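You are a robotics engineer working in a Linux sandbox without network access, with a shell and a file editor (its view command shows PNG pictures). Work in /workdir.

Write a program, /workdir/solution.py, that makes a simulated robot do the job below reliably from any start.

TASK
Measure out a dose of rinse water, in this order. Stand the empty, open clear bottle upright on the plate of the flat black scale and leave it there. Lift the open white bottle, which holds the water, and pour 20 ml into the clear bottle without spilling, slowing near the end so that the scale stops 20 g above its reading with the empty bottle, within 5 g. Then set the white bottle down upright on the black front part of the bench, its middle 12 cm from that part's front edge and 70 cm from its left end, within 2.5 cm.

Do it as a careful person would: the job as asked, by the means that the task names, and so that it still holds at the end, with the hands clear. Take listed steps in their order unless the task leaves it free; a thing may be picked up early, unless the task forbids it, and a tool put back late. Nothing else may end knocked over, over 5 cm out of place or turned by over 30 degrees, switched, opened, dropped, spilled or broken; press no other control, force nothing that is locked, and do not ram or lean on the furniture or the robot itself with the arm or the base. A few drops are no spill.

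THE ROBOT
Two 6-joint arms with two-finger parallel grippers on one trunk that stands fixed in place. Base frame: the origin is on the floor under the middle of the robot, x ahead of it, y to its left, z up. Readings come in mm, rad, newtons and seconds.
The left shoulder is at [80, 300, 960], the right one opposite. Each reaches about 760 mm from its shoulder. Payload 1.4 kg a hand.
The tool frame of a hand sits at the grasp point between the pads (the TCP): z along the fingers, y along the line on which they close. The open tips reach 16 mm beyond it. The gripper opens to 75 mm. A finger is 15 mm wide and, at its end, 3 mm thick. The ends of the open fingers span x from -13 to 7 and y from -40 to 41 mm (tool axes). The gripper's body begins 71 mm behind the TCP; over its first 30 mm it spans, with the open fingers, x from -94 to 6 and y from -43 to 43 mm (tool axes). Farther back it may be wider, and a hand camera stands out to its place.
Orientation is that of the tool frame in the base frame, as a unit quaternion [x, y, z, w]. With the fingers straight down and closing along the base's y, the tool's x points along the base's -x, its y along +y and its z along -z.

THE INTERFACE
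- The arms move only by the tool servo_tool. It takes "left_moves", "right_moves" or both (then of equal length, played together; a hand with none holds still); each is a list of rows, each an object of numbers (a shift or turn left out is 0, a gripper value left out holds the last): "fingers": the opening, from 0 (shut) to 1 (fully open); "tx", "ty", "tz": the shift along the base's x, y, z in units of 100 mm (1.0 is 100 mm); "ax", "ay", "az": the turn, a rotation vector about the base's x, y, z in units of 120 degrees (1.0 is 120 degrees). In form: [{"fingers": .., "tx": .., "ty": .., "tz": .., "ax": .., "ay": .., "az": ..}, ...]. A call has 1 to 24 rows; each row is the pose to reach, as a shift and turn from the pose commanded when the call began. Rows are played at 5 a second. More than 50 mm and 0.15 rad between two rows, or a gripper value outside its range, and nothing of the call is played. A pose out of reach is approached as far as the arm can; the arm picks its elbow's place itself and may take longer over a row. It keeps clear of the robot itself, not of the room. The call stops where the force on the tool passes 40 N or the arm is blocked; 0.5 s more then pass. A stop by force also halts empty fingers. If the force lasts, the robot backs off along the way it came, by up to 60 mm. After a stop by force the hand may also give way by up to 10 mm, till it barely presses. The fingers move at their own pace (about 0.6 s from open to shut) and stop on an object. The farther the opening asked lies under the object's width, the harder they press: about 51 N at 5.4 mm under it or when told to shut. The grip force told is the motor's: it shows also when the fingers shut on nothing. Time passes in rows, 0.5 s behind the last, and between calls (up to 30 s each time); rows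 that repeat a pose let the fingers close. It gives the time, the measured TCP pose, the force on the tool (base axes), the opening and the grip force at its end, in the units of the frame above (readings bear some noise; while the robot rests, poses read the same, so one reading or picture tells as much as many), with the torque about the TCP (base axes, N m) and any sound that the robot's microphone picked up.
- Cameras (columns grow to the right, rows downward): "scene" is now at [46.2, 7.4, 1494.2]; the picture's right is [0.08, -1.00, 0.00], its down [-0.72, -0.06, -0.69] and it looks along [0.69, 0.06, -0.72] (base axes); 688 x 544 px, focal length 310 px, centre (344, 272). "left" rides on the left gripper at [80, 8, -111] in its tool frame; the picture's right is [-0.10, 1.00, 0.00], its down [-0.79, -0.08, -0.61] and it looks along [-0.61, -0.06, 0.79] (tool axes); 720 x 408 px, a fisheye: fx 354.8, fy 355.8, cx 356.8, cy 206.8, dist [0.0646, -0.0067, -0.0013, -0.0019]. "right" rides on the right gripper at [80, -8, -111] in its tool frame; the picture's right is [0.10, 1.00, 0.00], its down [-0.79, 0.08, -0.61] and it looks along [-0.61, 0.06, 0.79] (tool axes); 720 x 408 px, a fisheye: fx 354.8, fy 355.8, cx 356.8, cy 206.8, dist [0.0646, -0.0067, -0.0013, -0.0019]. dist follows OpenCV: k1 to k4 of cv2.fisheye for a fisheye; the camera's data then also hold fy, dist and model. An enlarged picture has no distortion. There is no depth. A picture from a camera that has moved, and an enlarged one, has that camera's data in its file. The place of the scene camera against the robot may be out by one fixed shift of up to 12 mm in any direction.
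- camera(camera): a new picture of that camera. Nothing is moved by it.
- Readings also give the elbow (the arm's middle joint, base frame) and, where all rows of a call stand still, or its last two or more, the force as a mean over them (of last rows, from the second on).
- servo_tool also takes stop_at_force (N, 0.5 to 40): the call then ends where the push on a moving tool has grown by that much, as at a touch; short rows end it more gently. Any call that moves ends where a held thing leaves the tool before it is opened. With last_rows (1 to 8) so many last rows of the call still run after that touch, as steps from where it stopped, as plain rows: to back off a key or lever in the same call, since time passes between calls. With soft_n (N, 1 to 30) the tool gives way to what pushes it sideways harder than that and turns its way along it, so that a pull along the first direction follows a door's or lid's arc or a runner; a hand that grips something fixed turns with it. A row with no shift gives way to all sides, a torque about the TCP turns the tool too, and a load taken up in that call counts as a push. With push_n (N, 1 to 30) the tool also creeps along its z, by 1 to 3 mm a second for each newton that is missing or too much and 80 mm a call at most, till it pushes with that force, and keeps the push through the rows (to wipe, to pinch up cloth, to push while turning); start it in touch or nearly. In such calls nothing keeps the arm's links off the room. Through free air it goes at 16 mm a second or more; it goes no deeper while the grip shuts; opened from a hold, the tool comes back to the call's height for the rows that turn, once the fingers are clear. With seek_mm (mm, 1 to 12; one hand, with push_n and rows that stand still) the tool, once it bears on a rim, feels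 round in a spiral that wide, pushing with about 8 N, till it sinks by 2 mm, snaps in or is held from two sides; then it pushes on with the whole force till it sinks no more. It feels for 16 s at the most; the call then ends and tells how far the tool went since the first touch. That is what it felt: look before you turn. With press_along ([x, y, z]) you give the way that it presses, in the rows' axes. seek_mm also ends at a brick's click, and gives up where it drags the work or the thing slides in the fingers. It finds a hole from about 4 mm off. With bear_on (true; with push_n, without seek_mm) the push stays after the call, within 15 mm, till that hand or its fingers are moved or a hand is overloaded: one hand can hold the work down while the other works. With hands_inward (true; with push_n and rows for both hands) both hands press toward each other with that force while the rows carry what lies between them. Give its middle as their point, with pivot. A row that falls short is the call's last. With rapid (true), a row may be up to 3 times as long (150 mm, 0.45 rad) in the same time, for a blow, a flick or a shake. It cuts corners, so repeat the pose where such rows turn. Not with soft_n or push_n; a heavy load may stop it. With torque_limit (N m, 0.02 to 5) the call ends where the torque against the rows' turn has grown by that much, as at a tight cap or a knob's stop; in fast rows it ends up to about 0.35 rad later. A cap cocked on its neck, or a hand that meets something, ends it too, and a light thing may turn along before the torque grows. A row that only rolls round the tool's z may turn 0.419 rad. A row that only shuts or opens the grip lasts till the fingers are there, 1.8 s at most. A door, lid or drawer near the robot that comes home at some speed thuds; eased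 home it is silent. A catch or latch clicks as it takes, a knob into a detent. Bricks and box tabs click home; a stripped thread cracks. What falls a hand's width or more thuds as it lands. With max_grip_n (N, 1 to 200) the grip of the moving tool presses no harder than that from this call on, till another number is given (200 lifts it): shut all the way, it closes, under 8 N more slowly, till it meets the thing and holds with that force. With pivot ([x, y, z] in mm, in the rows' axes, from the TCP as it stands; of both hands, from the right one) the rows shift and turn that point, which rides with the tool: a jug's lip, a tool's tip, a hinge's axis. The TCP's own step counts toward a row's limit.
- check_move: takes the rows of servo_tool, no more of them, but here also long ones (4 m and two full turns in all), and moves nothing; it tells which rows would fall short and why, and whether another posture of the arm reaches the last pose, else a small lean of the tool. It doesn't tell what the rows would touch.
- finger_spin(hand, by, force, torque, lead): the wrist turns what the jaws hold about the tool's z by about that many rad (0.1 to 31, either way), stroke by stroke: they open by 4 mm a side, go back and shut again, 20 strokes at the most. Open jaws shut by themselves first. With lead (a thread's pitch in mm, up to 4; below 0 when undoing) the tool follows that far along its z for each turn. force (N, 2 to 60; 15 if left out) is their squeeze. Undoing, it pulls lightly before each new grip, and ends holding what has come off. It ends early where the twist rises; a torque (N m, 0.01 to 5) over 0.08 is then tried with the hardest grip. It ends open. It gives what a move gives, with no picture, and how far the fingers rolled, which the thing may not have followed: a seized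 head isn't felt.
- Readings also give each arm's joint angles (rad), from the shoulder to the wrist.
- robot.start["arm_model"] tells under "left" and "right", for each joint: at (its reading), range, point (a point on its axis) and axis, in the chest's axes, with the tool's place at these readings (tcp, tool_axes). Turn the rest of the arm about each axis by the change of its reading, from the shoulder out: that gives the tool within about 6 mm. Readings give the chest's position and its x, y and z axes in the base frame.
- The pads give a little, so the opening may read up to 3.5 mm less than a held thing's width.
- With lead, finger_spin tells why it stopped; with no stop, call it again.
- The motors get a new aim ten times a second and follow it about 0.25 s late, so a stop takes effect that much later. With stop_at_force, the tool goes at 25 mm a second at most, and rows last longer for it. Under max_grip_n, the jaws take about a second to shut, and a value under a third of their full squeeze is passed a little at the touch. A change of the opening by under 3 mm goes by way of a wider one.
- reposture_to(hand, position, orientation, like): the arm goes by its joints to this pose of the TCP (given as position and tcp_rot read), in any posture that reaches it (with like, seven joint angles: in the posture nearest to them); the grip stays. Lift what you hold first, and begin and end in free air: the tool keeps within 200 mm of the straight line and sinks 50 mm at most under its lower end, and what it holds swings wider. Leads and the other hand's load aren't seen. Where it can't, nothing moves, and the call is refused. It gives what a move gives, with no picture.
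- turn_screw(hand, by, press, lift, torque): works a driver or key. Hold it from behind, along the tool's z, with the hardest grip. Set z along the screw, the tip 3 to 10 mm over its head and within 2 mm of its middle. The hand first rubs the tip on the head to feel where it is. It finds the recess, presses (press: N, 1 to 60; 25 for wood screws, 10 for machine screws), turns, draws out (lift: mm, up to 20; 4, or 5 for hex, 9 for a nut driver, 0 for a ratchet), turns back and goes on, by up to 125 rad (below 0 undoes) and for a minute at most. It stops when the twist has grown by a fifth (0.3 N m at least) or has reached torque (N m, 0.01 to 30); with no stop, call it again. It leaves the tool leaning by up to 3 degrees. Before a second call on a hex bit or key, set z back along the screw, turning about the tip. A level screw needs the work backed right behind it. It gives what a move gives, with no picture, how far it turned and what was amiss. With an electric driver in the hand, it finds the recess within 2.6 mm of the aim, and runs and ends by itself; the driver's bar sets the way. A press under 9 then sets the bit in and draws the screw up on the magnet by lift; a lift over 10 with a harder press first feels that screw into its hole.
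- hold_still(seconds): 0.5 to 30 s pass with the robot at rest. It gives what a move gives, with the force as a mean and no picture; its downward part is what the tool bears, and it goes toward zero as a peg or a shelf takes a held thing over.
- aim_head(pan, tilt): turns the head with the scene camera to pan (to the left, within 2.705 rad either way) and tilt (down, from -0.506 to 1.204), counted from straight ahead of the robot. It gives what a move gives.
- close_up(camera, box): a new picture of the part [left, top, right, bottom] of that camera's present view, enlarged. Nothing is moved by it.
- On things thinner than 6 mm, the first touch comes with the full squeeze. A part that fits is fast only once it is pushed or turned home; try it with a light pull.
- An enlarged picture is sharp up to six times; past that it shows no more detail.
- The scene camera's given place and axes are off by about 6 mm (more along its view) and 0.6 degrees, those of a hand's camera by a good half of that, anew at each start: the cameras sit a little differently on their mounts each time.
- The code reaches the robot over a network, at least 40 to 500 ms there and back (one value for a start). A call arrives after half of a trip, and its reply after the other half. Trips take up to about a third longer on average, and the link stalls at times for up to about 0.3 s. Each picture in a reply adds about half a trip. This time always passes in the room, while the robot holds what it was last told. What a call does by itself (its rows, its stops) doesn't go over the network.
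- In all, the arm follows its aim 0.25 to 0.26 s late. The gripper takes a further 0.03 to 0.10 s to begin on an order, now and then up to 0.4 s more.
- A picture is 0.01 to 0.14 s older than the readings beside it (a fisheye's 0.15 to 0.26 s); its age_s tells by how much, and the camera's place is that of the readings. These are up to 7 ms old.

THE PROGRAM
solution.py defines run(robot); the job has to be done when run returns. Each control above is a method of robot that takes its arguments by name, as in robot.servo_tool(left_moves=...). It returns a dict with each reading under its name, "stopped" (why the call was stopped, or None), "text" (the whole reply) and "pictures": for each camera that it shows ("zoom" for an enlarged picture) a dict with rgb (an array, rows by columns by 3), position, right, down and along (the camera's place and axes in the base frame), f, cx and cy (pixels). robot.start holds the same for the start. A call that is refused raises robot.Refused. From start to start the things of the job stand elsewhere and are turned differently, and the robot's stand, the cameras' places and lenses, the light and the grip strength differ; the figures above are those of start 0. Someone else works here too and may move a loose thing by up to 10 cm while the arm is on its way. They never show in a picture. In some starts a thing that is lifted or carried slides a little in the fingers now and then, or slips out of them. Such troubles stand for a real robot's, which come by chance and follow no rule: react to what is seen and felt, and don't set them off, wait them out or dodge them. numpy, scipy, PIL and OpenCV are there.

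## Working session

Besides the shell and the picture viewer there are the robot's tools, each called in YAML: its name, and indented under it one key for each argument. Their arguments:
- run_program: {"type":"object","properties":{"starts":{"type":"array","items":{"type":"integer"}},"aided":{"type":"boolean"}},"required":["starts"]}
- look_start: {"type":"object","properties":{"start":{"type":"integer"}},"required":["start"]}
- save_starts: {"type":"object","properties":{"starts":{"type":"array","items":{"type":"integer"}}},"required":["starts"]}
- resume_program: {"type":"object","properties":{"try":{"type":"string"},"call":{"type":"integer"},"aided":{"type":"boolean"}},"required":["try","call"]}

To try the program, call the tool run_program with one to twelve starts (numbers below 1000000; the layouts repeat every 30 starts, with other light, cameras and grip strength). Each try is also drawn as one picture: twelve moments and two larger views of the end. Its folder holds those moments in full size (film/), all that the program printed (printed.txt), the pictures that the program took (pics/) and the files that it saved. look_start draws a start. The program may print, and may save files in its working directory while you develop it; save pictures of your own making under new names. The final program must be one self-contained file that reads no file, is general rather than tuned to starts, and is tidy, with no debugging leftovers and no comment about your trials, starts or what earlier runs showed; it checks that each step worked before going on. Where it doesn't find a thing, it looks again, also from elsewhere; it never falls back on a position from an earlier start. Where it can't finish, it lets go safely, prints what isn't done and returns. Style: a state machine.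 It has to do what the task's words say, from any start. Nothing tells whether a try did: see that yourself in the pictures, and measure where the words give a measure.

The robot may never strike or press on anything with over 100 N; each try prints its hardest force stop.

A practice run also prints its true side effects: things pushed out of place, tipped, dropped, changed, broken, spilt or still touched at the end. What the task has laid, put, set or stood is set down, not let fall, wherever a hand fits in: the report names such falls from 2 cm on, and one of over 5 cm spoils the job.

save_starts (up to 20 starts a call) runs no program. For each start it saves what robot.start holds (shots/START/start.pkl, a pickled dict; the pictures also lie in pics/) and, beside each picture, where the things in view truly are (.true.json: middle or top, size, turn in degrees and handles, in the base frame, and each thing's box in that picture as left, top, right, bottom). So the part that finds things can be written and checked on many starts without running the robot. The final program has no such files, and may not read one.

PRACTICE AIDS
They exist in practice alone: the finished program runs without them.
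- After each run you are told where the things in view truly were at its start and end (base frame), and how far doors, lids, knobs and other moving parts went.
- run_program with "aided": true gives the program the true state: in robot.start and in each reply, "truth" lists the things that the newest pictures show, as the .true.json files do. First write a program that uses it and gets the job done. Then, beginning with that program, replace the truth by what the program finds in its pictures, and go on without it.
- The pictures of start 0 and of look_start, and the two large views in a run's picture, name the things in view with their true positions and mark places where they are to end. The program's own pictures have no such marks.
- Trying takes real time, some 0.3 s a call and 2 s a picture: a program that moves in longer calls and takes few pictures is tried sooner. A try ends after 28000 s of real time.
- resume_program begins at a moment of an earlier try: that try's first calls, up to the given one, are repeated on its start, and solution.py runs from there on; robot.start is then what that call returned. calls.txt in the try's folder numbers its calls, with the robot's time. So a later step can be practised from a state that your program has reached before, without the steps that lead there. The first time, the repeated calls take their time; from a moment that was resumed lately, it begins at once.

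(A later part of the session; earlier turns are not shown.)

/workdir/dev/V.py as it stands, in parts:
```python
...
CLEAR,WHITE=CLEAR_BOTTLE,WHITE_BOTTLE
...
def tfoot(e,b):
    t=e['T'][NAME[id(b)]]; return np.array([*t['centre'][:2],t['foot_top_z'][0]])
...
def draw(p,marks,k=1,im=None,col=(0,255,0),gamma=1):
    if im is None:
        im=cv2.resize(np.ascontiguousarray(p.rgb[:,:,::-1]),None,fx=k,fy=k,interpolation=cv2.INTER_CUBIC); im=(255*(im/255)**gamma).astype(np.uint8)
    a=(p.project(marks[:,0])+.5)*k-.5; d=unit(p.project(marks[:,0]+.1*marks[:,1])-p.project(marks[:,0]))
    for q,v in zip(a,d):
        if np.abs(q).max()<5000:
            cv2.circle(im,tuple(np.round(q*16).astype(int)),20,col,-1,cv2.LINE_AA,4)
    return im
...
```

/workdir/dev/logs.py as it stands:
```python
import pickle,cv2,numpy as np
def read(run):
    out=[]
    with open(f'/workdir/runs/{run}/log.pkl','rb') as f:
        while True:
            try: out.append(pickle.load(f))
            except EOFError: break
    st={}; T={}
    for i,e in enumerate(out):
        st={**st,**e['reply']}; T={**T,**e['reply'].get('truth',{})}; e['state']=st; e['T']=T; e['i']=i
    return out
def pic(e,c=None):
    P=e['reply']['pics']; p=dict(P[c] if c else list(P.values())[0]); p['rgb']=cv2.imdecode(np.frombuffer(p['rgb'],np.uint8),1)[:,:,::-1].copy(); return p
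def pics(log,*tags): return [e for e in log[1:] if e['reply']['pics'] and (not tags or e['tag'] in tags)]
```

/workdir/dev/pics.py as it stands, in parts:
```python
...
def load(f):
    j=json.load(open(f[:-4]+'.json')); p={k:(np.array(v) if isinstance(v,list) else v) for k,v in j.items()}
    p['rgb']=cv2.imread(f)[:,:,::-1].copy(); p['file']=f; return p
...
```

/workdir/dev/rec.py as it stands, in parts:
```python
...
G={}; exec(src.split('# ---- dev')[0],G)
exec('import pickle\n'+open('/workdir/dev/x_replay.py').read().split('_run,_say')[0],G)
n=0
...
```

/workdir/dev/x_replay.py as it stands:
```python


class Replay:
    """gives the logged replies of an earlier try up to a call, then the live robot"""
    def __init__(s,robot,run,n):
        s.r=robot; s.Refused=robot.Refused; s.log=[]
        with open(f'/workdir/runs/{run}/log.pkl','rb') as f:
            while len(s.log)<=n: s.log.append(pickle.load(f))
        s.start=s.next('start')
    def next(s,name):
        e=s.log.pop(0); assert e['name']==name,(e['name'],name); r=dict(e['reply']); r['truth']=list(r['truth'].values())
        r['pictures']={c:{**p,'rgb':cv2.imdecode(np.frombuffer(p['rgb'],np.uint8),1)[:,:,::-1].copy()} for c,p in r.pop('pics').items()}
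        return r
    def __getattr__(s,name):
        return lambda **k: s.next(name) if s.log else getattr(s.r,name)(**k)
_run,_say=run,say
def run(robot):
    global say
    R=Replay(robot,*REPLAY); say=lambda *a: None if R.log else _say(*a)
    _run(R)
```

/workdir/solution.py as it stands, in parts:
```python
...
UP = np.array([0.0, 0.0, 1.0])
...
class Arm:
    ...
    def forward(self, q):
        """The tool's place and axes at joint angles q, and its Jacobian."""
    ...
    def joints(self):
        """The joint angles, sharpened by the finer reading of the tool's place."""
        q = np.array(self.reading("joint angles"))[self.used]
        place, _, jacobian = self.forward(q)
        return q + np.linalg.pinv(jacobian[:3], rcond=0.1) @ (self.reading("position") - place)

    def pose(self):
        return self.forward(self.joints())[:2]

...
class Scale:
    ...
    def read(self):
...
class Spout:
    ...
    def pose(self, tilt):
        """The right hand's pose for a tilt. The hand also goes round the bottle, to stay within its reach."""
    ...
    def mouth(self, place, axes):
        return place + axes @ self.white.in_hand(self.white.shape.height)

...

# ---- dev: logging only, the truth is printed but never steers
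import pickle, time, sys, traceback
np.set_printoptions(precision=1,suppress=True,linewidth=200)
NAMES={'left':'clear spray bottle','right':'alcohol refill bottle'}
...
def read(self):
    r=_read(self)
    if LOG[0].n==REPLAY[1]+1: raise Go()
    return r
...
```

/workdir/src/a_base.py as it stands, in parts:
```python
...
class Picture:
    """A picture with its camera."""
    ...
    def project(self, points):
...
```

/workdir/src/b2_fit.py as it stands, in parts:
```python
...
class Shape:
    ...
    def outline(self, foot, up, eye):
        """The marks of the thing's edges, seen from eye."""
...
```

```bash
cd /workdir; nproc; cat > dev/rec2.py <<'E'
"""replay a logged try; store lip misses during the pour"""
import sys,pickle,io,contextlib,os
os.environ['OMP_NUM_THREADS']='1'; os.environ['OPENBLAS_NUM_THREADS']='1'
os.chdir('/tmp')
run=sys.argv[1]; src=open(f'/workdir/runs/{run}/solution.py').read()
G={}; exec(src.split('# ---- dev')[0],G); np=G['np']; G['cv2'].setNumThreads(1)
exec('import pickle\n'+open('/workdir/dev/x_replay.py').read().split('_run,_say')[0],G)
n=0
with open(f'/workdir/runs/{run}/log.pkl','rb') as f:
    while True:
        try: pickle.load(f); n+=1
        except EOFError: break
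class Dead:
    class Refused(Exception): pass
R=G['Replay'](Dead,run,n-1)
_next=R.next
def nxt(name):
    while R.log[0]['tag']=='_td': R.log.pop(0)
    return _next(name)
R.next=nxt
out=[]; S=G['Spout']; H=G['heading']; B=np.array([H(128),H(38),[0,0,1]])
def lip(s,pl,ax):
    up=ax@s.white.axes_at_grip.T@G['UP']; d=G['unit'](np.cross(np.cross(up,-G['UP']),up)); return s.mouth(pl,ax)+11*d,np.degrees(np.arccos(up[2]))
ot=S.tilt_to
def tt(s,t,*a):
    ot(s,t,*a); l,tl=lip(s,*s.white.arm.pose()); out.append(dict(k='tilt',i=n-1-len(R.log),t=t,read=tl,rel=B@(l-s.target),miss=B@(l-lip(s,*s.pose(t))[0]),q=s.white.arm.joints(),aim=s.white.arm.aim,who=sys._getframe(1).f_code.co_name))
S.tilt_to=tt
og=S.glance
def gl(s,sp):
    r=og(s,sp); out.append(dict(k='glance',i=n-1-len(R.log),err=B@r[1],view=s.view,who=sys._getframe(1).f_code.co_name)); return r
S.glance=gl
class End(Exception): pass
def cut(s): raise End
S.cut=cut
try: G['run'](R)
except Exception as e: print('ended',repr(e),len(R.log))
pickle.dump(out,open(f'/workdir/runs/{run}/lips.pkl','wb')); print(run,len(out))
E
time (for s in 18 19 20 21 22 23 24 26 27 28 29; do echo 018_start$s; done | xargs -P 4 -n 1 timeout 500 python dev/rec2.py 2>&1 | grep -v "^ended End")
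```

```text
2
018_start18 47
018_start19 51
BRING: the right arm was stopped: stopped in row 5 (right hand): the held thing left the tool; the commanded pose is now the measured one
018_start20 43
018_start21 52
018_start26 43
018_start24 44
018_start23 47
018_start22 56
018_start27 49
018_start29 48
BRING: the right arm was stopped: stopped in row 5 (right hand): the held thing left the tool; the commanded pose is now the measured one
POUR: the scale's display cannot be read
FETCH_WHITE: the right arm was stopped: stopped in row 4 (right hand): the held thing left the tool; the commanded pose is now the measured one
POUR: the scale's display cannot be read
FETCH_WHITE: the right arm was stopped: stopped in row 4 (right hand): the held thing left the tool; the commanded pose is now the measured one
POUR: the scale's display cannot be read
FETCH_WHITE: the white bottle has moved
FETCH_WHITE: the right hand does not see the white bottle where it should be
Not done: pour the dose, set the white bottle down at its goal
018_start28 83
real	6m13.290s
user	10m57.667s
sys	0m5.835s
```

```bash
cd /workdir; cat > dev/q21.py <<'E'
import pickle,sys,numpy as np,glob
np.set_printoptions(precision=1,suppress=True,linewidth=200)
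A=[];E=[];D=[]
for f in sorted(glob.glob('/workdir/runs/018*/lips.pkl')):
    o=pickle.load(open(f,'rb')); t=[]
    for a,b in zip(o,o[1:]+[dict(k='',who='')]):
        if a['k']=='tilt' and a['who'] in('pour','steady') and b['who']!='steady' and a['i']<260: t.append(a)
    t=t[-9:]; M=np.array([a['miss'] for a in t]); R=np.array([a['rel'] for a in t]); A.append(M)
    g=np.array([a['err'] for a in o if a['k']=='glance' and a['i']>t[0]['i'] and a['i']<260]); E.append(g)
    d=np.diff([a['read'] for a in t]); c=np.diff([a['t'] for a in t]); D+=list(zip(c,d))
    print(f.split('/')[3],'rel',R.mean(0),'sd',R.std(0),'z',R[:,2],'steady',sum(a['who']=='steady' for a in o),'gl',g.mean(0),g.std(0))
    print('      dtilt',np.round(d*10).astype(int),np.round(c*10).astype(int),'u',R[:,0])
A=np.concatenate(A); print(A.mean(0),A.std(0),A.min(0),A.max(0)); E=np.concatenate(E); print(E.mean(0),E.std(0),E.min(0),E.max(0))
E
python dev/q21.py
```

```text
018_start18 rel [0.8 0.1 9.6] sd [0.4 0.3 1. ] z [ 8.  10.7 10.9 10.4  9.3 10.8  9.7  8.9  8.2] steady 1 gl [0.  0.  0.1] [0.1 0.2 0.3]
      dtilt [6 3 5 8 1 8 8 4] [5 5 5 5 5 5 5 5] u [0.4 0.5 1.  0.1 1.5 0.8 1.2 0.6 1.1]
018_start19 rel [ 0.4 -0.1  9.5] sd [0.6 0.7 1.7] z [ 8.2  9.7 11.   7.3  9.3 10.7 11.6  6.7 11.3] steady 5 gl [0.  0.  0.2] [0.1 0.3 0.4]
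      dtilt [7 1 9 3 3 8 5 4] [5 5 5 5 5 5 5 4] u [-0.   1.  -0.9  0.6  0.8  1.1  0.5  0.   0.5]
018_start20 rel [1.  0.1 9.6] sd [0.3 0.6 1. ] z [ 8.6  8.9 10.8 10.4 10.   9.8  7.9  8.5 11. ] steady 0 gl [-0. -0. -0.] [0.  0.1 0.3]
      dtilt [5 5 6 5 2 8 3 2] [5 5 5 5 5 5 4 2] u [1.2 0.8 1.4 1.2 1.3 0.7 1.1 0.8 0.5]
018_start21 rel [ 0.8  0.2 10.1] sd [0.7 0.3 1. ] z [ 8.2 10.  11.3 11.   9.7 10.5  9.4 11.6  9.8] steady 1 gl [-0.  -0.1  0.2] [0.1 0.5 0.3]
      dtilt [8 1 9 3 6 3 5 6] [5 5 5 5 5 5 5 4] u [ 0.8  1.6 -0.2  0.5  0.5 -0.2  1.2  1.   1.7]
018_start22 rel [ 0.7 -0.1  9.4] sd [1.1 0.3 0.6] z [ 9.7  9.   9.6  8.   8.9  9.2 10.   9.7 10.1] steady 5 gl [-0.   0.  -0.1] [0.  0.2 0.4]
      dtilt [7 5 7 3 2 9 5 1] [5 5 5 5 5 5 5 2] u [ 0.8  0.3  2.3 -0.9  2.4  0.1  1.2 -0.  -0.2]
018_start23 rel [ 0.7 -0.1  9.5] sd [0.6 0.5 1.3] z [ 8.   9.3  8.2  8.5  8.2 10.9 12.  10.  10. ] steady 3 gl [ 0.  -0.   0.1] [0.1 0.2 0.4]
      dtilt [3 5 6 4 4 7 5 6] [5 5 5 5 5 5 5 5] u [ 0.9 -0.   0.8  1.9  1.3  0.3  0.6  0.8  0. ]
018_start24 rel [ 0.4 -0.1  9.8] sd [0.6 0.6 1. ] z [10.2  9.3 10.  11.2  8.5 10.6 11.1  8.9  8.2] steady 3 gl [0.  0.  0.1] [0.1 0.3 0.6]
      dtilt [7 3 7 6 4 4 5 5] [5 5 5 5 5 5 5 5] u [ 0.4 -0.7  1.3  0.5  0.8  0.4  0.3  1.  -0.5]
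018_start26 rel [ 0.4 -0.1  9.4] sd [0.6 0.4 0.7] z [ 9.8  8.4  9.3 10.5  8.1  9.1 10.   9.7  9.7] steady 3 gl [0. 0. 0.] [0.  0.2 0.2]
      dtilt [8 3 6 2 7 0 9 9] [5 5 5 5 5 5 5 5] u [ 0.3 -0.9  1.  -0.1  0.   0.7  0.7  0.9  0.7]
018_start27 rel [ 0.5 -0.1  9.5] sd [0.6 0.5 1.1] z [10.2  9.1 10.5 10.8  8.9  8.3  8.1 11.   8.7] steady 0 gl [ 0.  -0.   0.2] [0.1 0.4 0.4]
      dtilt [4 4 7 6 7 3 4 5] [5 5 5 5 5 5 5 2] u [-0.5  0.8  0.9  0.3  0.1  0.5  0.4  0.2  1.6]
018_start28 rel [ 0.6 -0.2  9.2] sd [0.6 0.5 1. ] z [ 8.8  8.7 11.5  9.9  8.9  9.5  8.8  9.2  7.6] steady 2 gl [-0. -0.  0.] [0.1 0.2 0.3]
      dtilt [3 5 4 4 5 5 8 2] [5 5 5 5 5 5 5 5] u [ 0.1  0.3  0.6  1.1  1.   1.5  1.  -0.  -0.5]
018_start29 rel [ 0.6 -0.1 10. ] sd [0.8 0.5 1.6] z [11.8 12.2 11.  11.4  9.5  8.7  7.6  7.8  9.7] steady 4 gl [-0.  -0.1  0.1] [0.2 0.6 0.5]
      dtilt [1 6 2 8 4 4 7 5] [5 5 5 5 5 5 5 5] u [ 0.7 -0.9  0.6  1.  -0.5  0.8  1.4  1.7  0.7]
[ 0.2 -0.   0. ] [0.7 0.5 1.2] [-1.4 -1.2 -2.8] [1.9 1.  2.5]
[ 0.  -0.   0.1] [0.1 0.3 0.4] [-0.2 -0.9 -0.8] [0.3 1.1 1.6]
```

```bash
cd /workdir; cat > dev/q22.py <<'E'
import pickle,sys,numpy as np,glob
np.set_printoptions(precision=1,suppress=True,linewidth=200,formatter={'float':lambda x:'%6.1f'%x})
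o=[a for a in pickle.load(open(f'/workdir/runs/{sys.argv[1]}/lips.pkl','rb')) if a['k']=='tilt' and a['t']>60 and a['i']<260]
for a,b in zip(o,o[1:]):
    print(b['i'],'%.1f'%b['t'],b['who'][:4],'daim',1000*(b['aim']-a['aim']),'dq',1000*(b['q']-a['q']),'lead',1000*(b['aim']-b['q']),'miss',b['miss'])
print(o[-1]['q']*57.3)
E
python dev/q22.py 018_start19; python dev/q22.py 018_start29
```

```text
75 68.0 aim daim [  14.5   42.2  -33.3   55.5   41.1  -80.8] dq [  16.8    4.2  -29.8   49.2   44.9  -73.9] lead [   0.6   -3.8  -33.1  -46.0   10.4  -24.0] miss [   1.2   -0.0    3.1]
77 72.0 aim daim [  14.4   -3.7   36.1  -40.7   46.3  -55.1] dq [  12.7   11.0   18.4  -23.5   42.1  -56.1] lead [   2.4  -18.5  -15.4  -63.2   14.6  -23.0] miss [   0.3    0.0   -4.0]
82 72.0 pour daim [  -8.5  -17.9  -23.7   18.6   -7.0    2.2] dq [  -4.6   -2.0   -4.5   12.5   -2.2   -0.9] lead [  -1.5  -34.4  -34.6  -57.1    9.7  -19.9] miss [  -1.2   -1.6   -4.3]
83 72.0 stea daim [   7.0   -4.0   -3.5  -18.3    3.9    7.1] dq [   3.7   -0.6   -9.5  -11.5    0.2    0.1] lead [   1.7  -37.8  -28.7  -63.9   13.5  -12.8] miss [   0.6    1.4    2.5]
84 72.0 stea daim [  -5.9   -1.1   21.0   14.8    1.6    1.5] dq [  -2.7    0.1   12.8    0.9    3.3    0.8] lead [  -1.5  -39.0  -20.6  -50.0   11.8  -12.1] miss [  -1.2   -0.9   -3.5]
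86 72.5 pour daim [   7.9   -1.8  -11.0   -7.5    6.2  -16.4] dq [   4.2   -1.2   -2.8    6.0    5.8   -7.9] lead [   2.2  -39.6  -28.8  -63.4   12.2  -20.7] miss [   0.2   -1.0   -2.6]
87 72.5 stea daim [  -3.5   -0.7   -4.3   -8.9   -9.8    9.4] dq [  -2.1   -0.0   -7.5   -2.3   -2.0    2.9] lead [   0.9  -40.3  -25.5  -70.0    4.5  -14.2] miss [  -1.0    0.4    1.3]
90 73.0 pour daim [   5.1   -3.5   22.7   -8.6   15.2  -16.1] dq [   3.5   -2.2   14.9  -15.4    6.0   -9.9] lead [   2.5  -41.6  -17.7  -63.2   13.7  -20.5] miss [   0.1    0.2   -1.1]
93 73.5 pour daim [   2.4    2.9  -13.0    8.6    6.5   -4.9] dq [   1.3   -1.6   -0.5    1.6    0.6   -6.1] lead [   3.6  -37.1  -30.2  -56.3   19.7  -19.4] miss [   0.4   -0.5    0.2]
96 74.0 pour daim [   2.8    4.4    1.7   -1.9   11.5   -6.5] dq [   5.0    0.6   -0.7   -0.6   18.1   -6.1] lead [   1.4  -33.3  -27.7  -57.6   13.1  -19.8] miss [   0.3    0.1   -0.3]
99 74.5 pour daim [  -0.9    4.0    6.5  -13.1    2.6   -6.6] dq [  -0.6    0.3   -0.4   -5.3    0.1   -4.1] lead [   1.1  -29.7  -20.8  -65.4   15.7  -22.3] miss [  -0.5    0.5    1.5]
102 75.0 pour daim [   4.8   -0.5   13.1   -5.1    6.0   -7.6] dq [   2.7    0.1    4.2   -4.9    3.1   -7.0] lead [   3.2  -30.2  -12.0  -65.7   18.5  -22.9] miss [   0.5    0.5    1.1]
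105 75.5 pour daim [   1.9    1.4    1.9    0.7    7.9   -7.2] dq [   5.1   -0.4    1.6    1.4   13.8   -8.9] lead [  -0.0  -28.4  -11.6  -66.5   12.5  -21.2] miss [   1.4    0.1    0.2]
108 76.0 pour daim [  -1.9    1.0    2.5   -5.8    2.9   -5.5] dq [  -1.7   -0.3    1.5   -1.3    0.4   -5.1] lead [  -0.3  -27.0  -10.6  -70.9   15.0  -21.6] miss [   0.1   -0.2    0.1]
111 76.5 pour daim [   5.0   -7.0    5.1   -6.9    5.6   -6.9] dq [   2.3   -1.0   11.9  -15.4    3.8  -11.9] lead [   2.5  -33.1  -17.4  -62.4   16.7  -16.6] miss [   0.9   -0.2   -1.7]
114 77.0 pour daim [   2.0   -0.8  -16.7   12.5    6.8   -4.8] dq [   0.5    0.3   -6.6   11.6    6.7   -4.1] lead [   4.0  -34.2  -27.5  -61.5   16.8  -17.3] miss [  -0.2   -0.6   -1.6]
117 77.5 pour daim [   1.8   -7.1   14.8  -14.9    5.6   -6.9] dq [   4.2   -0.5   -1.0   -2.9   10.5   -7.0] lead [   1.7  -40.7  -11.7  -73.5   11.8  -17.2] miss [   0.6    0.2   -0.0]
120 78.0 pour daim [  -1.7   -1.7    4.3   -7.5    3.8   -6.7] dq [  -3.3   -0.6    0.7   -7.4   -2.5   -3.1] lead [   3.2  -41.8   -8.2  -73.6   18.1  -20.9] miss [  -1.4    0.4    1.5]
123 78.5 pour daim [   4.7   -3.0    6.9   -2.0    8.5   -8.0] dq [   5.2   -3.0   14.4   -8.6   13.1  -10.9] lead [   2.7  -41.9  -15.7  -67.0   13.4  -18.0] miss [   0.1   -0.5   -2.2]
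126 79.0 pour daim [   1.8   10.6  -19.5   12.3    3.5   -5.7] dq [   0.7   -1.4   -3.1    1.9    0.7   -5.0] lead [   3.8  -29.9  -32.1  -56.5   16.2  -18.7] miss [   0.3   -0.9   -0.2]
129 79.5 pour daim [   1.3   11.5   -2.9   -2.2    5.5   -7.0] dq [   0.7    0.1   -3.5   -1.4    0.2   -4.9] lead [   4.4  -18.5  -31.6  -57.3   21.5  -20.8] miss [   0.6   -0.1    1.2]
132 80.0 pour daim [   1.6    8.0    5.8   -5.4   10.6   -8.0] dq [   2.5    1.1   -4.9    2.9   13.2   -9.0] lead [   3.6  -11.6  -20.9  -65.6   18.9  -19.7] miss [   0.0    0.6    2.1]
137 80.5 pour daim [   0.5    2.6   13.3  -12.6    2.9   -6.4] dq [   0.0    1.2    1.5  -13.2    3.0   -5.0] lead [   4.0  -10.2   -9.1  -65.1   18.8  -21.1] miss [  -0.6    1.5    3.7]
138 80.5 stea daim [   0.9   -0.7    6.0   17.1   -2.7   -0.8] dq [   0.3    0.0   13.7    2.8   -0.1   -4.0] lead [   4.6  -10.8  -16.8  -50.7   16.2  -17.8] miss [  -0.1   -1.1   -3.1]
139 80.5 stea daim [   0.2   -0.7  -19.1    2.5   -2.4   10.4] dq [  -0.6    0.5   -5.2    8.8    0.0   -0.0] lead [   5.5  -12.0  -30.7  -57.1   13.8   -7.4] miss [  -0.5   -1.2   -2.8]
142 80.9 pour daim [   1.4   -6.2   13.7  -23.1    8.5  -12.3] dq [   1.9   -0.0   -2.6  -13.1    4.3   -2.8] lead [   5.0  -18.2  -14.4  -67.0   18.1  -16.9] miss [  -0.0    1.0    1.8]
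[  30.8   40.9   77.7   -0.7   94.8  -85.6]
76 68.0 aim daim [  15.2   29.4  -45.7   57.8   44.9  -83.1] dq [  14.5   21.5  -62.0   65.0   39.8  -82.1] lead [   4.5  -14.4  -19.4  -55.8   15.9  -20.4] miss [  -0.3    1.2    2.2]
78 72.0 aim daim [  16.0  -42.9   56.2  -51.8   52.6  -51.1] dq [  16.4   -8.1   40.4  -34.9   50.6  -49.0] lead [   4.1  -49.2   -3.6  -72.8   17.9  -22.6] miss [   0.3    0.4   -0.8]
83 72.0 pour daim [  -9.9   -5.0    1.3   -0.5   -8.3   -3.1] dq [  -4.6   -5.8    5.1   -1.7    0.5   -6.0] lead [  -1.1  -48.4   -7.4  -71.6    9.1  -19.7] miss [  -1.4   -0.5   -1.0]
85 72.5 pour daim [   9.0   -1.0   -2.4   -3.5   13.1   -6.3] dq [   4.7   -4.8    5.4   -6.8    1.6   -5.9] lead [   3.2  -44.7  -15.2  -68.3   20.5  -20.1] miss [   1.0   -0.4    1.2]
88 73.0 pour daim [   1.8    9.5    0.2    3.9    8.9   -6.4] dq [   0.8    0.9   -0.6    3.3    8.1   -4.1] lead [   4.3  -36.1  -14.5  -67.7   21.3  -22.3] miss [   0.0   -0.3    0.2]
91 73.5 pour daim [   2.3    7.7   13.6  -12.3    7.0   -6.3] dq [   3.8    0.8   13.4  -17.6   13.1   -6.9] lead [   2.8  -29.2  -14.3  -62.4   15.2  -21.7] miss [   0.0   -0.1   -2.3]
94 74.0 pour daim [   2.0    1.7  -10.0    6.6    2.7   -6.4] dq [   1.2   -0.7    0.6   -0.1    3.0   -7.0] lead [   3.6  -26.9  -25.0  -55.7   14.9  -21.0] miss [   0.0   -0.3   -1.2]
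97 74.5 pour daim [   2.0   -1.8    3.5   -3.4    6.4   -6.3] dq [   1.7   -0.3    0.1   -0.1    1.5   -5.0] lead [   3.9  -28.3  -21.5  -59.0   19.8  -22.4] miss [   0.5   -0.2   -1.0]
100 75.0 pour daim [   2.1   -4.1    2.8   -7.0    8.2   -6.3] dq [   1.1    0.5   -1.5   -5.6    9.1  -12.1] lead [   4.9  -33.0  -17.2  -60.4   18.9  -16.6] miss [  -0.7    0.6    0.3]
103 75.5 pour daim [   2.4   -9.4   12.9    2.7    5.1   -4.1] dq [   1.5   -0.6   10.5    2.6    3.3   -1.9] lead [   5.8  -41.8  -14.8  -60.3   20.7  -18.7] miss [  -0.2   -1.2   -4.3]
104 75.5 stea daim [   0.9   -6.4  -19.5   -6.4    1.5    8.9] dq [   0.7   -4.7   -4.0   -4.8    1.9    3.0] lead [   6.0  -43.4  -30.3  -61.9   20.3  -12.8] miss [  -0.2   -0.1    1.5]
107 76.0 pour daim [   1.8   -1.4    4.3    5.8    6.0  -15.5] dq [   6.2    0.5   -5.7    8.1   14.2   -8.0] lead [   1.6  -45.3  -20.3  -64.2   12.2  -20.3] miss [   1.5    0.5    0.9]
110 76.5 pour daim [  -1.9   -5.0   17.3  -15.0    2.1   -6.6] dq [  -0.2   -2.4    8.0  -12.2    2.9   -9.0] lead [  -0.2  -47.9  -10.9  -67.0   11.4  -17.9] miss [   0.7    0.6    1.8]
113 77.0 pour daim [   1.9    5.4    2.8   -1.0    6.2   -5.6] dq [  -3.1   -2.5    2.3    0.4   -3.1   -4.9] lead [   4.8  -40.1  -10.4  -68.3   20.7  -18.5] miss [  -1.0   -0.3    2.4]
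116 77.5 pour daim [   4.6  -11.5   11.6   -7.0    9.1   -6.9] dq [   4.3   -4.0   12.5  -11.2   10.2   -6.2] lead [   5.1  -47.6  -11.3  -64.1   19.6  -19.2] miss [   0.3    0.3    1.3]
119 78.0 pour daim [   2.4   24.5  -19.2   12.4    5.4   -6.2] dq [   1.3   -0.2   -7.4   13.4    2.0   -4.7] lead [   6.2  -23.0  -23.1  -65.0   23.0  -20.6] miss [   0.5   -1.0    1.9]
122 78.5 pour daim [   1.4   10.5   19.2  -16.0    8.8   -7.7] dq [   2.1    2.4    2.1  -19.0    9.7   -5.0] lead [   5.5  -14.9   -6.1  -62.0   22.1  -23.4] miss [   0.2    1.1    3.9]
123 78.5 stea daim [  -3.5    1.6    4.3   16.3   -5.1   -2.6] dq [  -1.9    0.9    3.3    8.6    0.5   -4.9] lead [   3.9  -14.2   -5.2  -54.2   16.5  -21.0] miss [  -1.0   -0.5    0.0]
126 79.0 pour daim [   4.7   -5.6    7.0  -22.0    9.8   -6.9] dq [   2.3    2.3    0.4   -2.4    1.8   -7.2] lead [   6.2  -22.1    1.4  -73.9   24.5  -20.6] miss [   0.3    0.2   -0.8]
129 79.5 pour daim [   1.9   -2.3    2.3   -7.7    8.3   -6.5] dq [   3.1   -1.5   19.9  -20.4   11.8  -10.9] lead [   5.0  -22.9  -16.1  -61.2   21.0  -16.2] miss [   0.3   -1.1   -4.9]
130 79.5 stea daim [  -5.9    5.1  -24.3   20.1  -13.3   13.1] dq [  -1.5    0.5  -29.9   25.1   -1.4   10.9] lead [   0.7  -18.3  -10.6  -66.2    9.0  -14.0] miss [  -0.6    0.3    3.5]
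131 79.5 stea daim [   1.7    2.3   19.8  -17.4   -2.3  -11.2] dq [   0.9    0.5   18.2  -15.7   -5.2   -3.8] lead [   1.5  -16.5   -8.9  -68.0   12.0  -21.5] miss [   0.9   -0.4   -1.9]
136 80.0 pour daim [   4.9  -12.2  -14.0    4.0   15.6   -6.8] dq [   3.7    0.5   -2.8    0.2   12.6   -7.1] lead [   2.7  -29.2  -20.1  -64.2   15.0  -21.2] miss [   1.2    0.4   -1.7]
141 80.5 pour daim [  -1.8   -5.7   -2.3    4.1    4.0   -6.6] dq [  -1.1   -1.2   -3.9    0.6    0.1   -9.9] lead [   2.1  -33.7  -18.5  -60.8   18.9  -17.9] miss [   0.2    0.2    0.2]
[  30.4   49.9   60.0   10.5   93.6  -81.2]
```

```bash
cd /workdir; cat > dev/q23.py <<'E'
import sys,pickle,numpy as np,glob
sys.path.insert(0,'/workdir/dev'); from logs import *
G={}; exec(open('/workdir/runs/018_start28/solution.py').read().split('# ---- dev')[0],G)
np.set_printoptions(precision=2,suppress=True,linewidth=200,formatter={'float':lambda x:'%6.2f'%x})
H=G['heading']; UP=G['UP']; B=np.array([H(128),H(38),UP])
class R: start=pickle.load(open('/workdir/shots/0/start.pkl','rb'))
A=G['Link'](R).arms['right']
for run in sys.argv[1:]:
    o=[a for a in pickle.load(open(f'/workdir/runs/{run}/lips.pkl','rb')) if a['k']=='tilt' and a['t']>76 and a['i']<260][-1]
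    pl,ax,J=A.forward(o['q']); t=np.radians(79); up=H(128)*np.sin(t)+UP*np.cos(t); lip=pl+4*ax[:,2]+74*up+11*(H(128)*np.cos(t)-UP*np.sin(t))
    Jl=J[:3]+np.cross(J[3:].T,lip-pl).T
    print(run,'q',o['q']*57.3,'tool z',ax[:,2]); print('per 10 mrad: u,v,z mm'); print(B@Jl/100); print('tilt deg',-H(38)@J[3:]*.573)
E
python dev/q23.py 018_start19 018_start29 018_start28 018_start21
```

```text
018_start19 q [ 30.77  40.94  77.71  -0.68  94.84 -85.61] tool z [  0.80   0.38  -0.47]
per 10 mrad: u,v,z mm
[[  6.35  -0.03   0.22   0.14  -1.57   0.03]
 [  0.64   0.22  -1.76  -1.11  -0.06   0.15]
 [  0.00  -6.18  -4.45  -2.01  -0.08   0.26]]
tilt deg [  0.00  -0.07  -0.07  -0.07   0.27  -0.49]
018_start29 q [ 30.45  49.93  60.04  10.52  93.63 -81.19] tool z [  0.77   0.38  -0.51]
per 10 mrad: u,v,z mm
[[  6.64  -0.02   0.20   0.16  -1.58   0.07]
 [  0.68   0.18  -1.51  -1.24  -0.04   0.17]
 [  0.00  -6.47  -4.45  -1.95  -0.10   0.25]]
tilt deg [  0.00  -0.08  -0.08  -0.08   0.29  -0.48]
018_start28 q [ 29.32  33.98  88.22  -2.50  95.80 -85.60] tool z [  0.80   0.34  -0.49]
per 10 mrad: u,v,z mm
[[  5.97  -0.03   0.30   0.18  -1.54   0.04]
 [  0.78   0.21  -1.96  -1.17  -0.12   0.15]
 [  0.00  -5.81  -4.34  -1.95  -0.06   0.24]]
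tilt deg [  0.00  -0.09  -0.09  -0.09   0.28  -0.48]
018_start21 q [ 27.39  33.96  86.44  -1.77  89.77 -87.62] tool z [  0.78   0.41  -0.48]
per 10 mrad: u,v,z mm
[[  6.04  -0.06   0.35   0.21  -1.59   0.03]
 [  0.82   0.31  -1.84  -1.13  -0.03   0.15]
 [  0.00  -5.89  -4.42  -2.00  -0.14   0.26]]
tilt deg [  0.00  -0.11  -0.11  -0.11   0.27  -0.49]
```

```bash
cd /workdir; cat > dev/s7.py <<'E'
from V import *
ims=[]
for s in (18,19,20,21,22,23,24,26,27,29):
    run=f'018_start{s}'; L=read(run); o=pickle.load(open(f'runs/{run}/lips.pkl','rb'))
    k=[j for j,a in enumerate(o) if a['k']=='glance'][-1]; g=o[k]; t=o[k-1]
    p=Picture(pic(L[g['i']])); im=np.ascontiguousarray(p.rgb[::-1,::-1,::-1][170:470,210:510]); im=(255*(im/255)**.7).astype(np.uint8)
    ppm=p.focal[0]/np.linalg.norm(p.origin-(tfoot(L[g['i']],CLEAR)+180*UP))
    cv2.putText(im,f"{s} z {t['rel'][2]+g['err'][2]:.1f} camz {p.origin[2]-958:.0f}",(5,20),0,.55,(0,255,0),2)
    for j in range(0,51,5): cv2.line(im,(0,int(j*ppm)),(15,int(j*ppm)),(0,255,255),1)
    ims.append(im)
cv2.imwrite('v/a.png',np.vstack([np.hstack(ims[i:i+5]) for i in range(0,10,5)]))
E
python dev/s7.py
```

```text
(no output)
```

View /workdir/v/a.png

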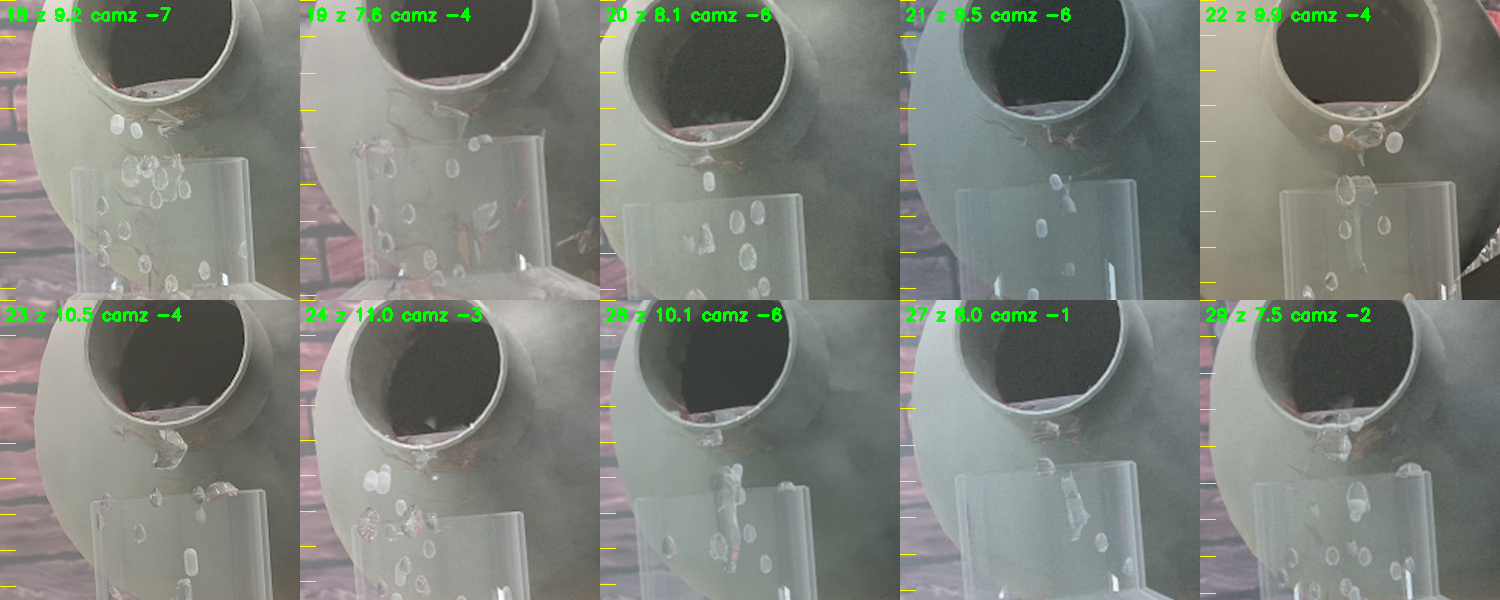

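```bash
cd /workdir; grep -n "sight white" runs/018_start28/printed.txt | cut -c1-130 | tail -22; cat dev/refit.py; (time python dev/rec.py 018_start28 /workdir/runs/018_start28/solution.py) 2>&1 | tail -5
```

```text
152: 305.4 #248   sight white bottle 20 [0.56] arm-true [21.3  5.8 15. ] skew [ 0.9  0.8 -2. ] slip [-3.8  1.   2.4] tilt 0
153: 308.7 #250   sight white bottle 8 [0.61] arm-true [ 8.4  5.6 13.7] skew [ 0.9  1.2 -1.9] slip [-3.8  1.   2.4] tilt 0
155: 310.5 #252   sight white bottle 8 [0.87] arm-true [-1.9  5.8 10.7] skew [ 1.2  1.3 -2.9] slip [-3.8  1.   2.4] tilt 0
157: 312.4 #254   sight white bottle 8 [0.84] arm-true [-3.5  6.2  9.9] skew [ 1.2  1.8 -3.1] slip [-3.8  1.   2.4] tilt 0
176: 357.7 #283   sight white bottle 20 [0.65] arm-true [ 1.3  1.4 12.2] skew [ 1.   1.1 -2.7] slip [-3.4  0.9  1.7] tilt 0
177: 361.1 #285   sight white bottle 8 [0.7] arm-true [ 0.1  1.  12.4] skew [ 1.   0.8 -2.8] slip [-3.4  0.9  1.7] tilt 0
179: 363.1 #287   sight white bottle 8 [0.77] arm-true [-2.2  3.5 11.9] skew [ 1.1  1.  -2.9] slip [-3.4  0.9  1.7] tilt 0
181: 365.1 #289   sight white bottle 8 [0.86] arm-true [-2.9  5.3 10.5] skew [ 1.1  0.8 -2.9] slip [-3.4  0.9  1.7] tilt 0
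183: 366.6 #291   sight white bottle 8 [0.84] arm-true [-3.3  5.9  9.4] skew [ 1.1  1.1 -2.9] slip [-3.4  0.9  1.7] tilt 0
224: 466.0 #372   sight white bottle 20 [0.67] arm-true [ 2.5  2.9 13.8] skew [ 1.   0.6 -2.8] slip [-3.6  1.1  2.3] tilt 0
225: 469.4 #374   sight white bottle 8 [0.68] arm-true [ 0.6  4.2 12.8] skew [ 1.   0.2 -2.8] slip [-3.6  1.1  2.3] tilt 0
227: 471.3 #376   sight white bottle 8 [0.78] arm-true [-2.1  5.3 12.9] skew [ 1.1  0.1 -3. ] slip [-3.6  1.1  2.3] tilt 0
229: 473.3 #378   sight white bottle 8 [0.86] arm-true [-2.9  6.6 10.4] skew [ 1.1  0.8 -3. ] slip [-3.6  1.1  2.3] tilt 0
248: 520.0 #407   sight white bottle 20 [0.67] arm-true [ 1.5  1.6 14. ] skew [ 1.1  0.5 -2.9] slip [-3.8  1.   2. ] tilt 0
249: 523.8 #409   sight white bottle 8 [0.7] arm-true [ 0.7  0.2 12.7] skew [ 1.   0.2 -2.8] slip [-3.8  1.   2. ] tilt 0
251: 525.9 #411   sight white bottle 8 [0.77] arm-true [-1.5  1.5 11.8] skew [ 1.1  0.4 -3. ] slip [-3.8  1.   2. ] tilt 0
253: 528.0 #413   sight white bottle 8 [0.83] arm-true [-2.3  5.6 10.9] skew [ 1.   0.8 -2.9] slip [-3.8  1.   2. ] tilt 0
255: 529.7 #415   sight white bottle 8 [0.82] arm-true [-3.4  6.3  9.7] skew [ 1.1  1.9 -3. ] slip [-3.8  1.   2. ] tilt 0
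257: 531.3 #417   sight white bottle 8 [0.86] arm-true [-4.4  6.4 10.2] skew [ 1.   2.  -2.8] slip [-3.8  1.   2. ] tilt 0
294: 630.3 #487   sight white bottle 20 [0.62] arm-true [-0.4  2.5 10.5] skew [ 0.9  1.5 -2.6] slip [-4.6 -0.6  4.5] tilt 0
295: 634.0 #489   sight white bottle 8 [0.67] arm-true [-7.9  2.4  9.9] skew [ 0.8  1.4 -2.3] slip [-4.6 -0.6  4.5] tilt 0
297: 635.8 #491   sight white bottle 8 [0.62] arm-true [-22.8  11.3   9.5] skew [ 0.5  2.5 -1.5] slip [-4.6 -0.6  4.5] tilt 0
from V import *
import V,collections
res=collections.defaultdict(list)
for run in sys.argv[1:]:
    L=read(run)
    for f in pickle.load(open(f'/workdir/runs/{run}/fits.pkl','rb')):
        p=Picture(pic(L[f['i']])); p.origin,p.axes=f['origin'],f['axes']
        if f['who']=='fingers':
            r=find_fingers(p,*f['args']); print(run,'fingers',f['r'],r); continue
        p.seen=np.unpackbits(f['seen'])[:p.seen.size].reshape(p.seen.shape).astype(np.float32)
        S=getattr(V,f['shape']); r=S.fit(p,*f['args']); o=f['r']
        h={'CLEAR_BOTTLE':110,'WHITE_BOTTLE':76,'WHITE_MOUTH':0}[f['shape']]
        if f['who']=='glance' and h: h=180
        d=r[0]+h*r[1]-o[0]-h*o[1]
        if f['who']=='glance': ray=unit(r[0]+h*r[1]-p.origin); d=d-ray*(d@ray)
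        res[f['who'],f['shape']].append((o[2],r[2],np.linalg.norm(d),np.degrees(np.linalg.norm(r[1]-o[1]))))
        if np.linalg.norm(d)>1.5: print(run,f['i'],f['who'],f['shape'],'%.2f %.2f'%(o[2],r[2]),d)
np.set_printoptions(precision=2)
for k,v in res.items():
    v=np.array(v); print(k,len(v),'q old',np.percentile(v[:,0],[0,50,100]),'new',np.percentile(v[:,1],[0,50,100]),'d',np.percentile(v[:,2],[50,90,100]),'deg',np.percentile(v[:,3],[50,100]))
018_start28 172

real	1m53.576s
user	1m52.983s
sys	0m1.556s
```

```bash
cd /workdir; cat > dev/s8.py <<'E'
from V import *
run=sys.argv[1]; L=read(run); ims=[]; want=list(map(int,sys.argv[2:]))
for f in pickle.load(open(f'/workdir/runs/{run}/fits.pkl','rb')):
    if f['i'] in want and f['who']!='fingers':
        p=Picture(pic(L[f['i']])); p.origin,p.axes=f['origin'],f['axes']; S=globals()[f['shape']]
        im=draw(p,S.outline(f['r'][0],f['r'][1],p.origin),2)[::-1,::-1]
        c=p.project(f['r'][0]+75*UP)*2; x=int(np.clip(im.shape[1]-c[0]-250,0,im.shape[1]-500)); y=int(np.clip(im.shape[0]-c[1]-300,0,im.shape[0]-600))
        im=np.ascontiguousarray(im[y:y+600,x:x+500]); cv2.putText(im,f"{f['i']} {f['r'][2]:.2f}",(5,20),0,.7,(0,0,255),2); ims.append(im)
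while len(ims)%3: ims.append(ims[0]*0)
cv2.imwrite('v/a.png',np.vstack([np.hstack(ims[i:i+3]) for i in range(0,len(ims),3)]))
E
python dev/s8.py 018_start28 55 248 487 489 491 515
```

```text
(no output)
```

View /workdir/v/a.png

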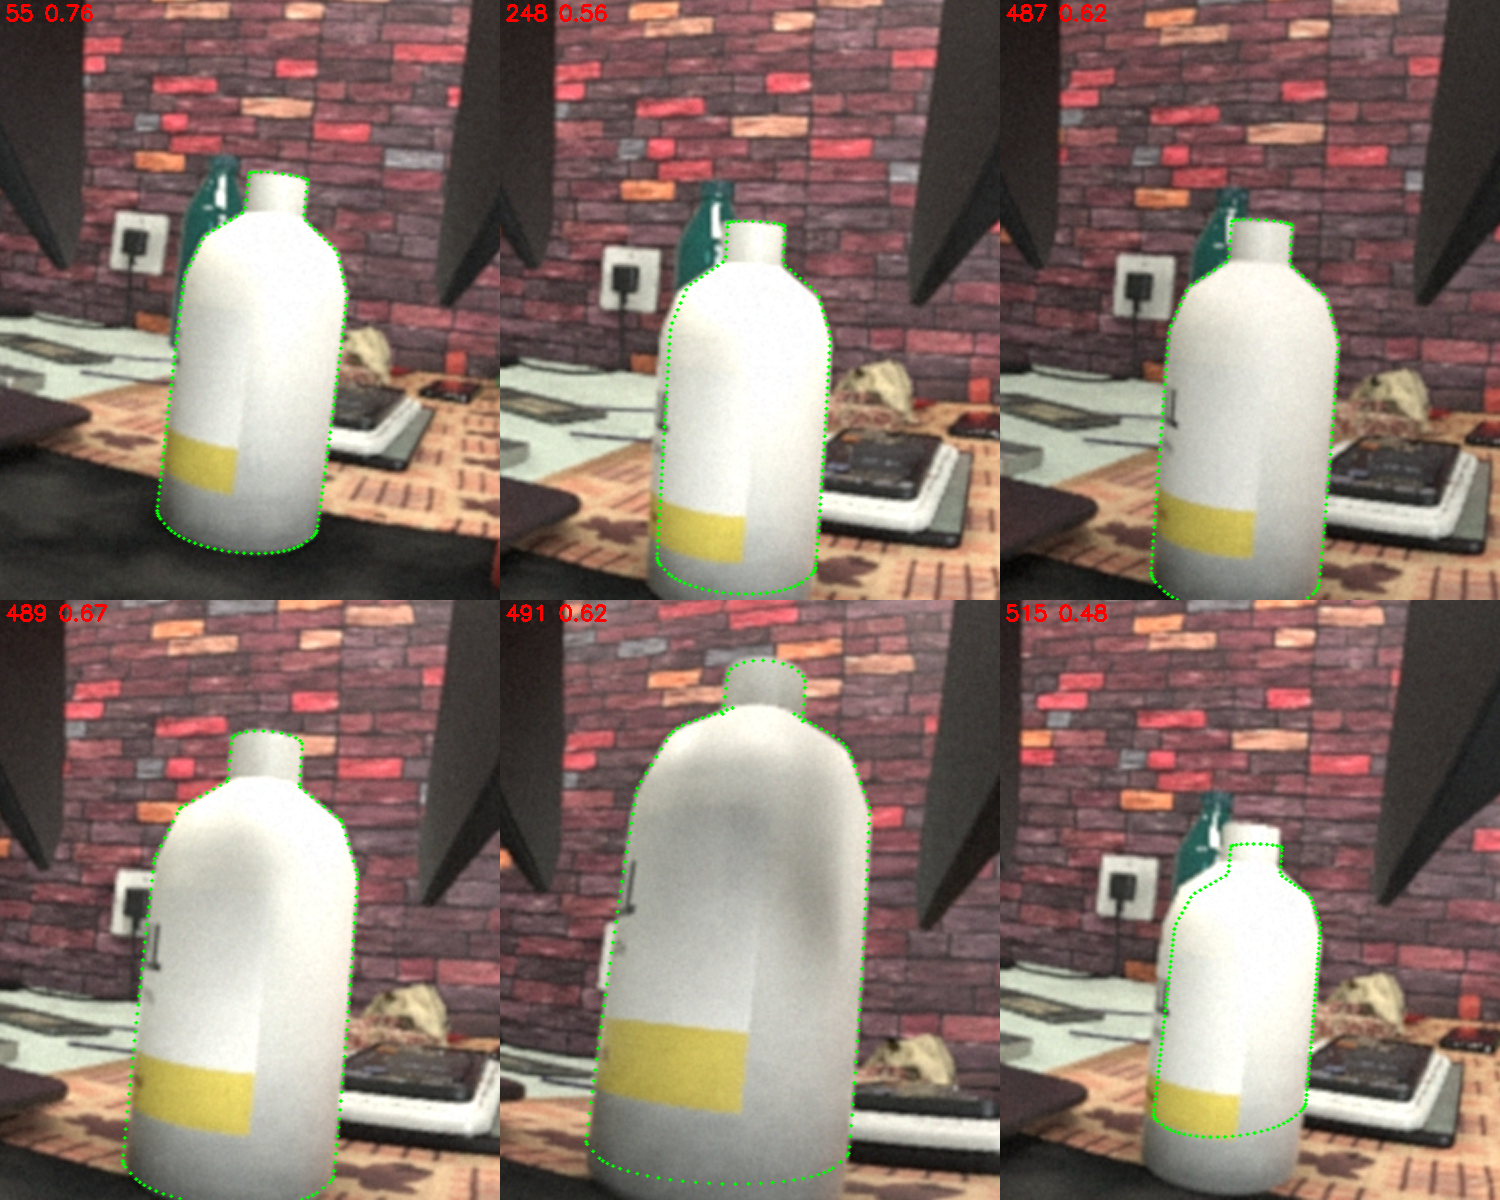

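```bash
cd /workdir; grep -n "##\|!!" runs/01[478]*/printed.txt | cut -c1-170; ls runs/*/fits.pkl; (for s in 19 22 26 29; do echo 018_start$s; done | xargs -P 2 -I{} timeout 500 python dev/rec.py {} /workdir/runs/{}/solution.py 2>&1 | tail -4)
```

```text
runs/014_start7/printed.txt:40:   !! 61 servo_tool stopped in row 4 (right hand): the held thing left the tool; the commanded pose is now the measured one [('stopped in r
runs/014_start7/printed.txt:64:   !! 95 servo_tool stopped in row 4 (right hand): the held thing left the tool; the commanded pose is now the measured one [('stopped in r
runs/018_start20/printed.txt:44:   !! 69 servo_tool stopped in row 5 (right hand): the held thing left the tool; the commanded pose is now the measured one [('stopped in 
runs/018_start28/printed.txt:46:   !! 71 servo_tool stopped in row 5 (right hand): the held thing left the tool; the commanded pose is now the measured one [('stopped in 
runs/018_start28/printed.txt:160:   !! 258 servo_tool stopped in row 4 (right hand): the held thing left the tool; the commanded pose is now the measured one [('stopped i
runs/018_start28/printed.txt:232:   !! 382 servo_tool stopped in row 4 (right hand): the held thing left the tool; the commanded pose is now the measured one [('stopped i
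runs/014_start5/fits.pkl
runs/014_start6/fits.pkl
runs/014_start7/fits.pkl
runs/014_start9/fits.pkl
runs/018_start28/fits.pkl
Poured 21 g; the white bottle stands 3 mm from its goal.
018_start26 62
Poured 21 g; the white bottle stands 1 mm from its goal.
018_start29 65
```

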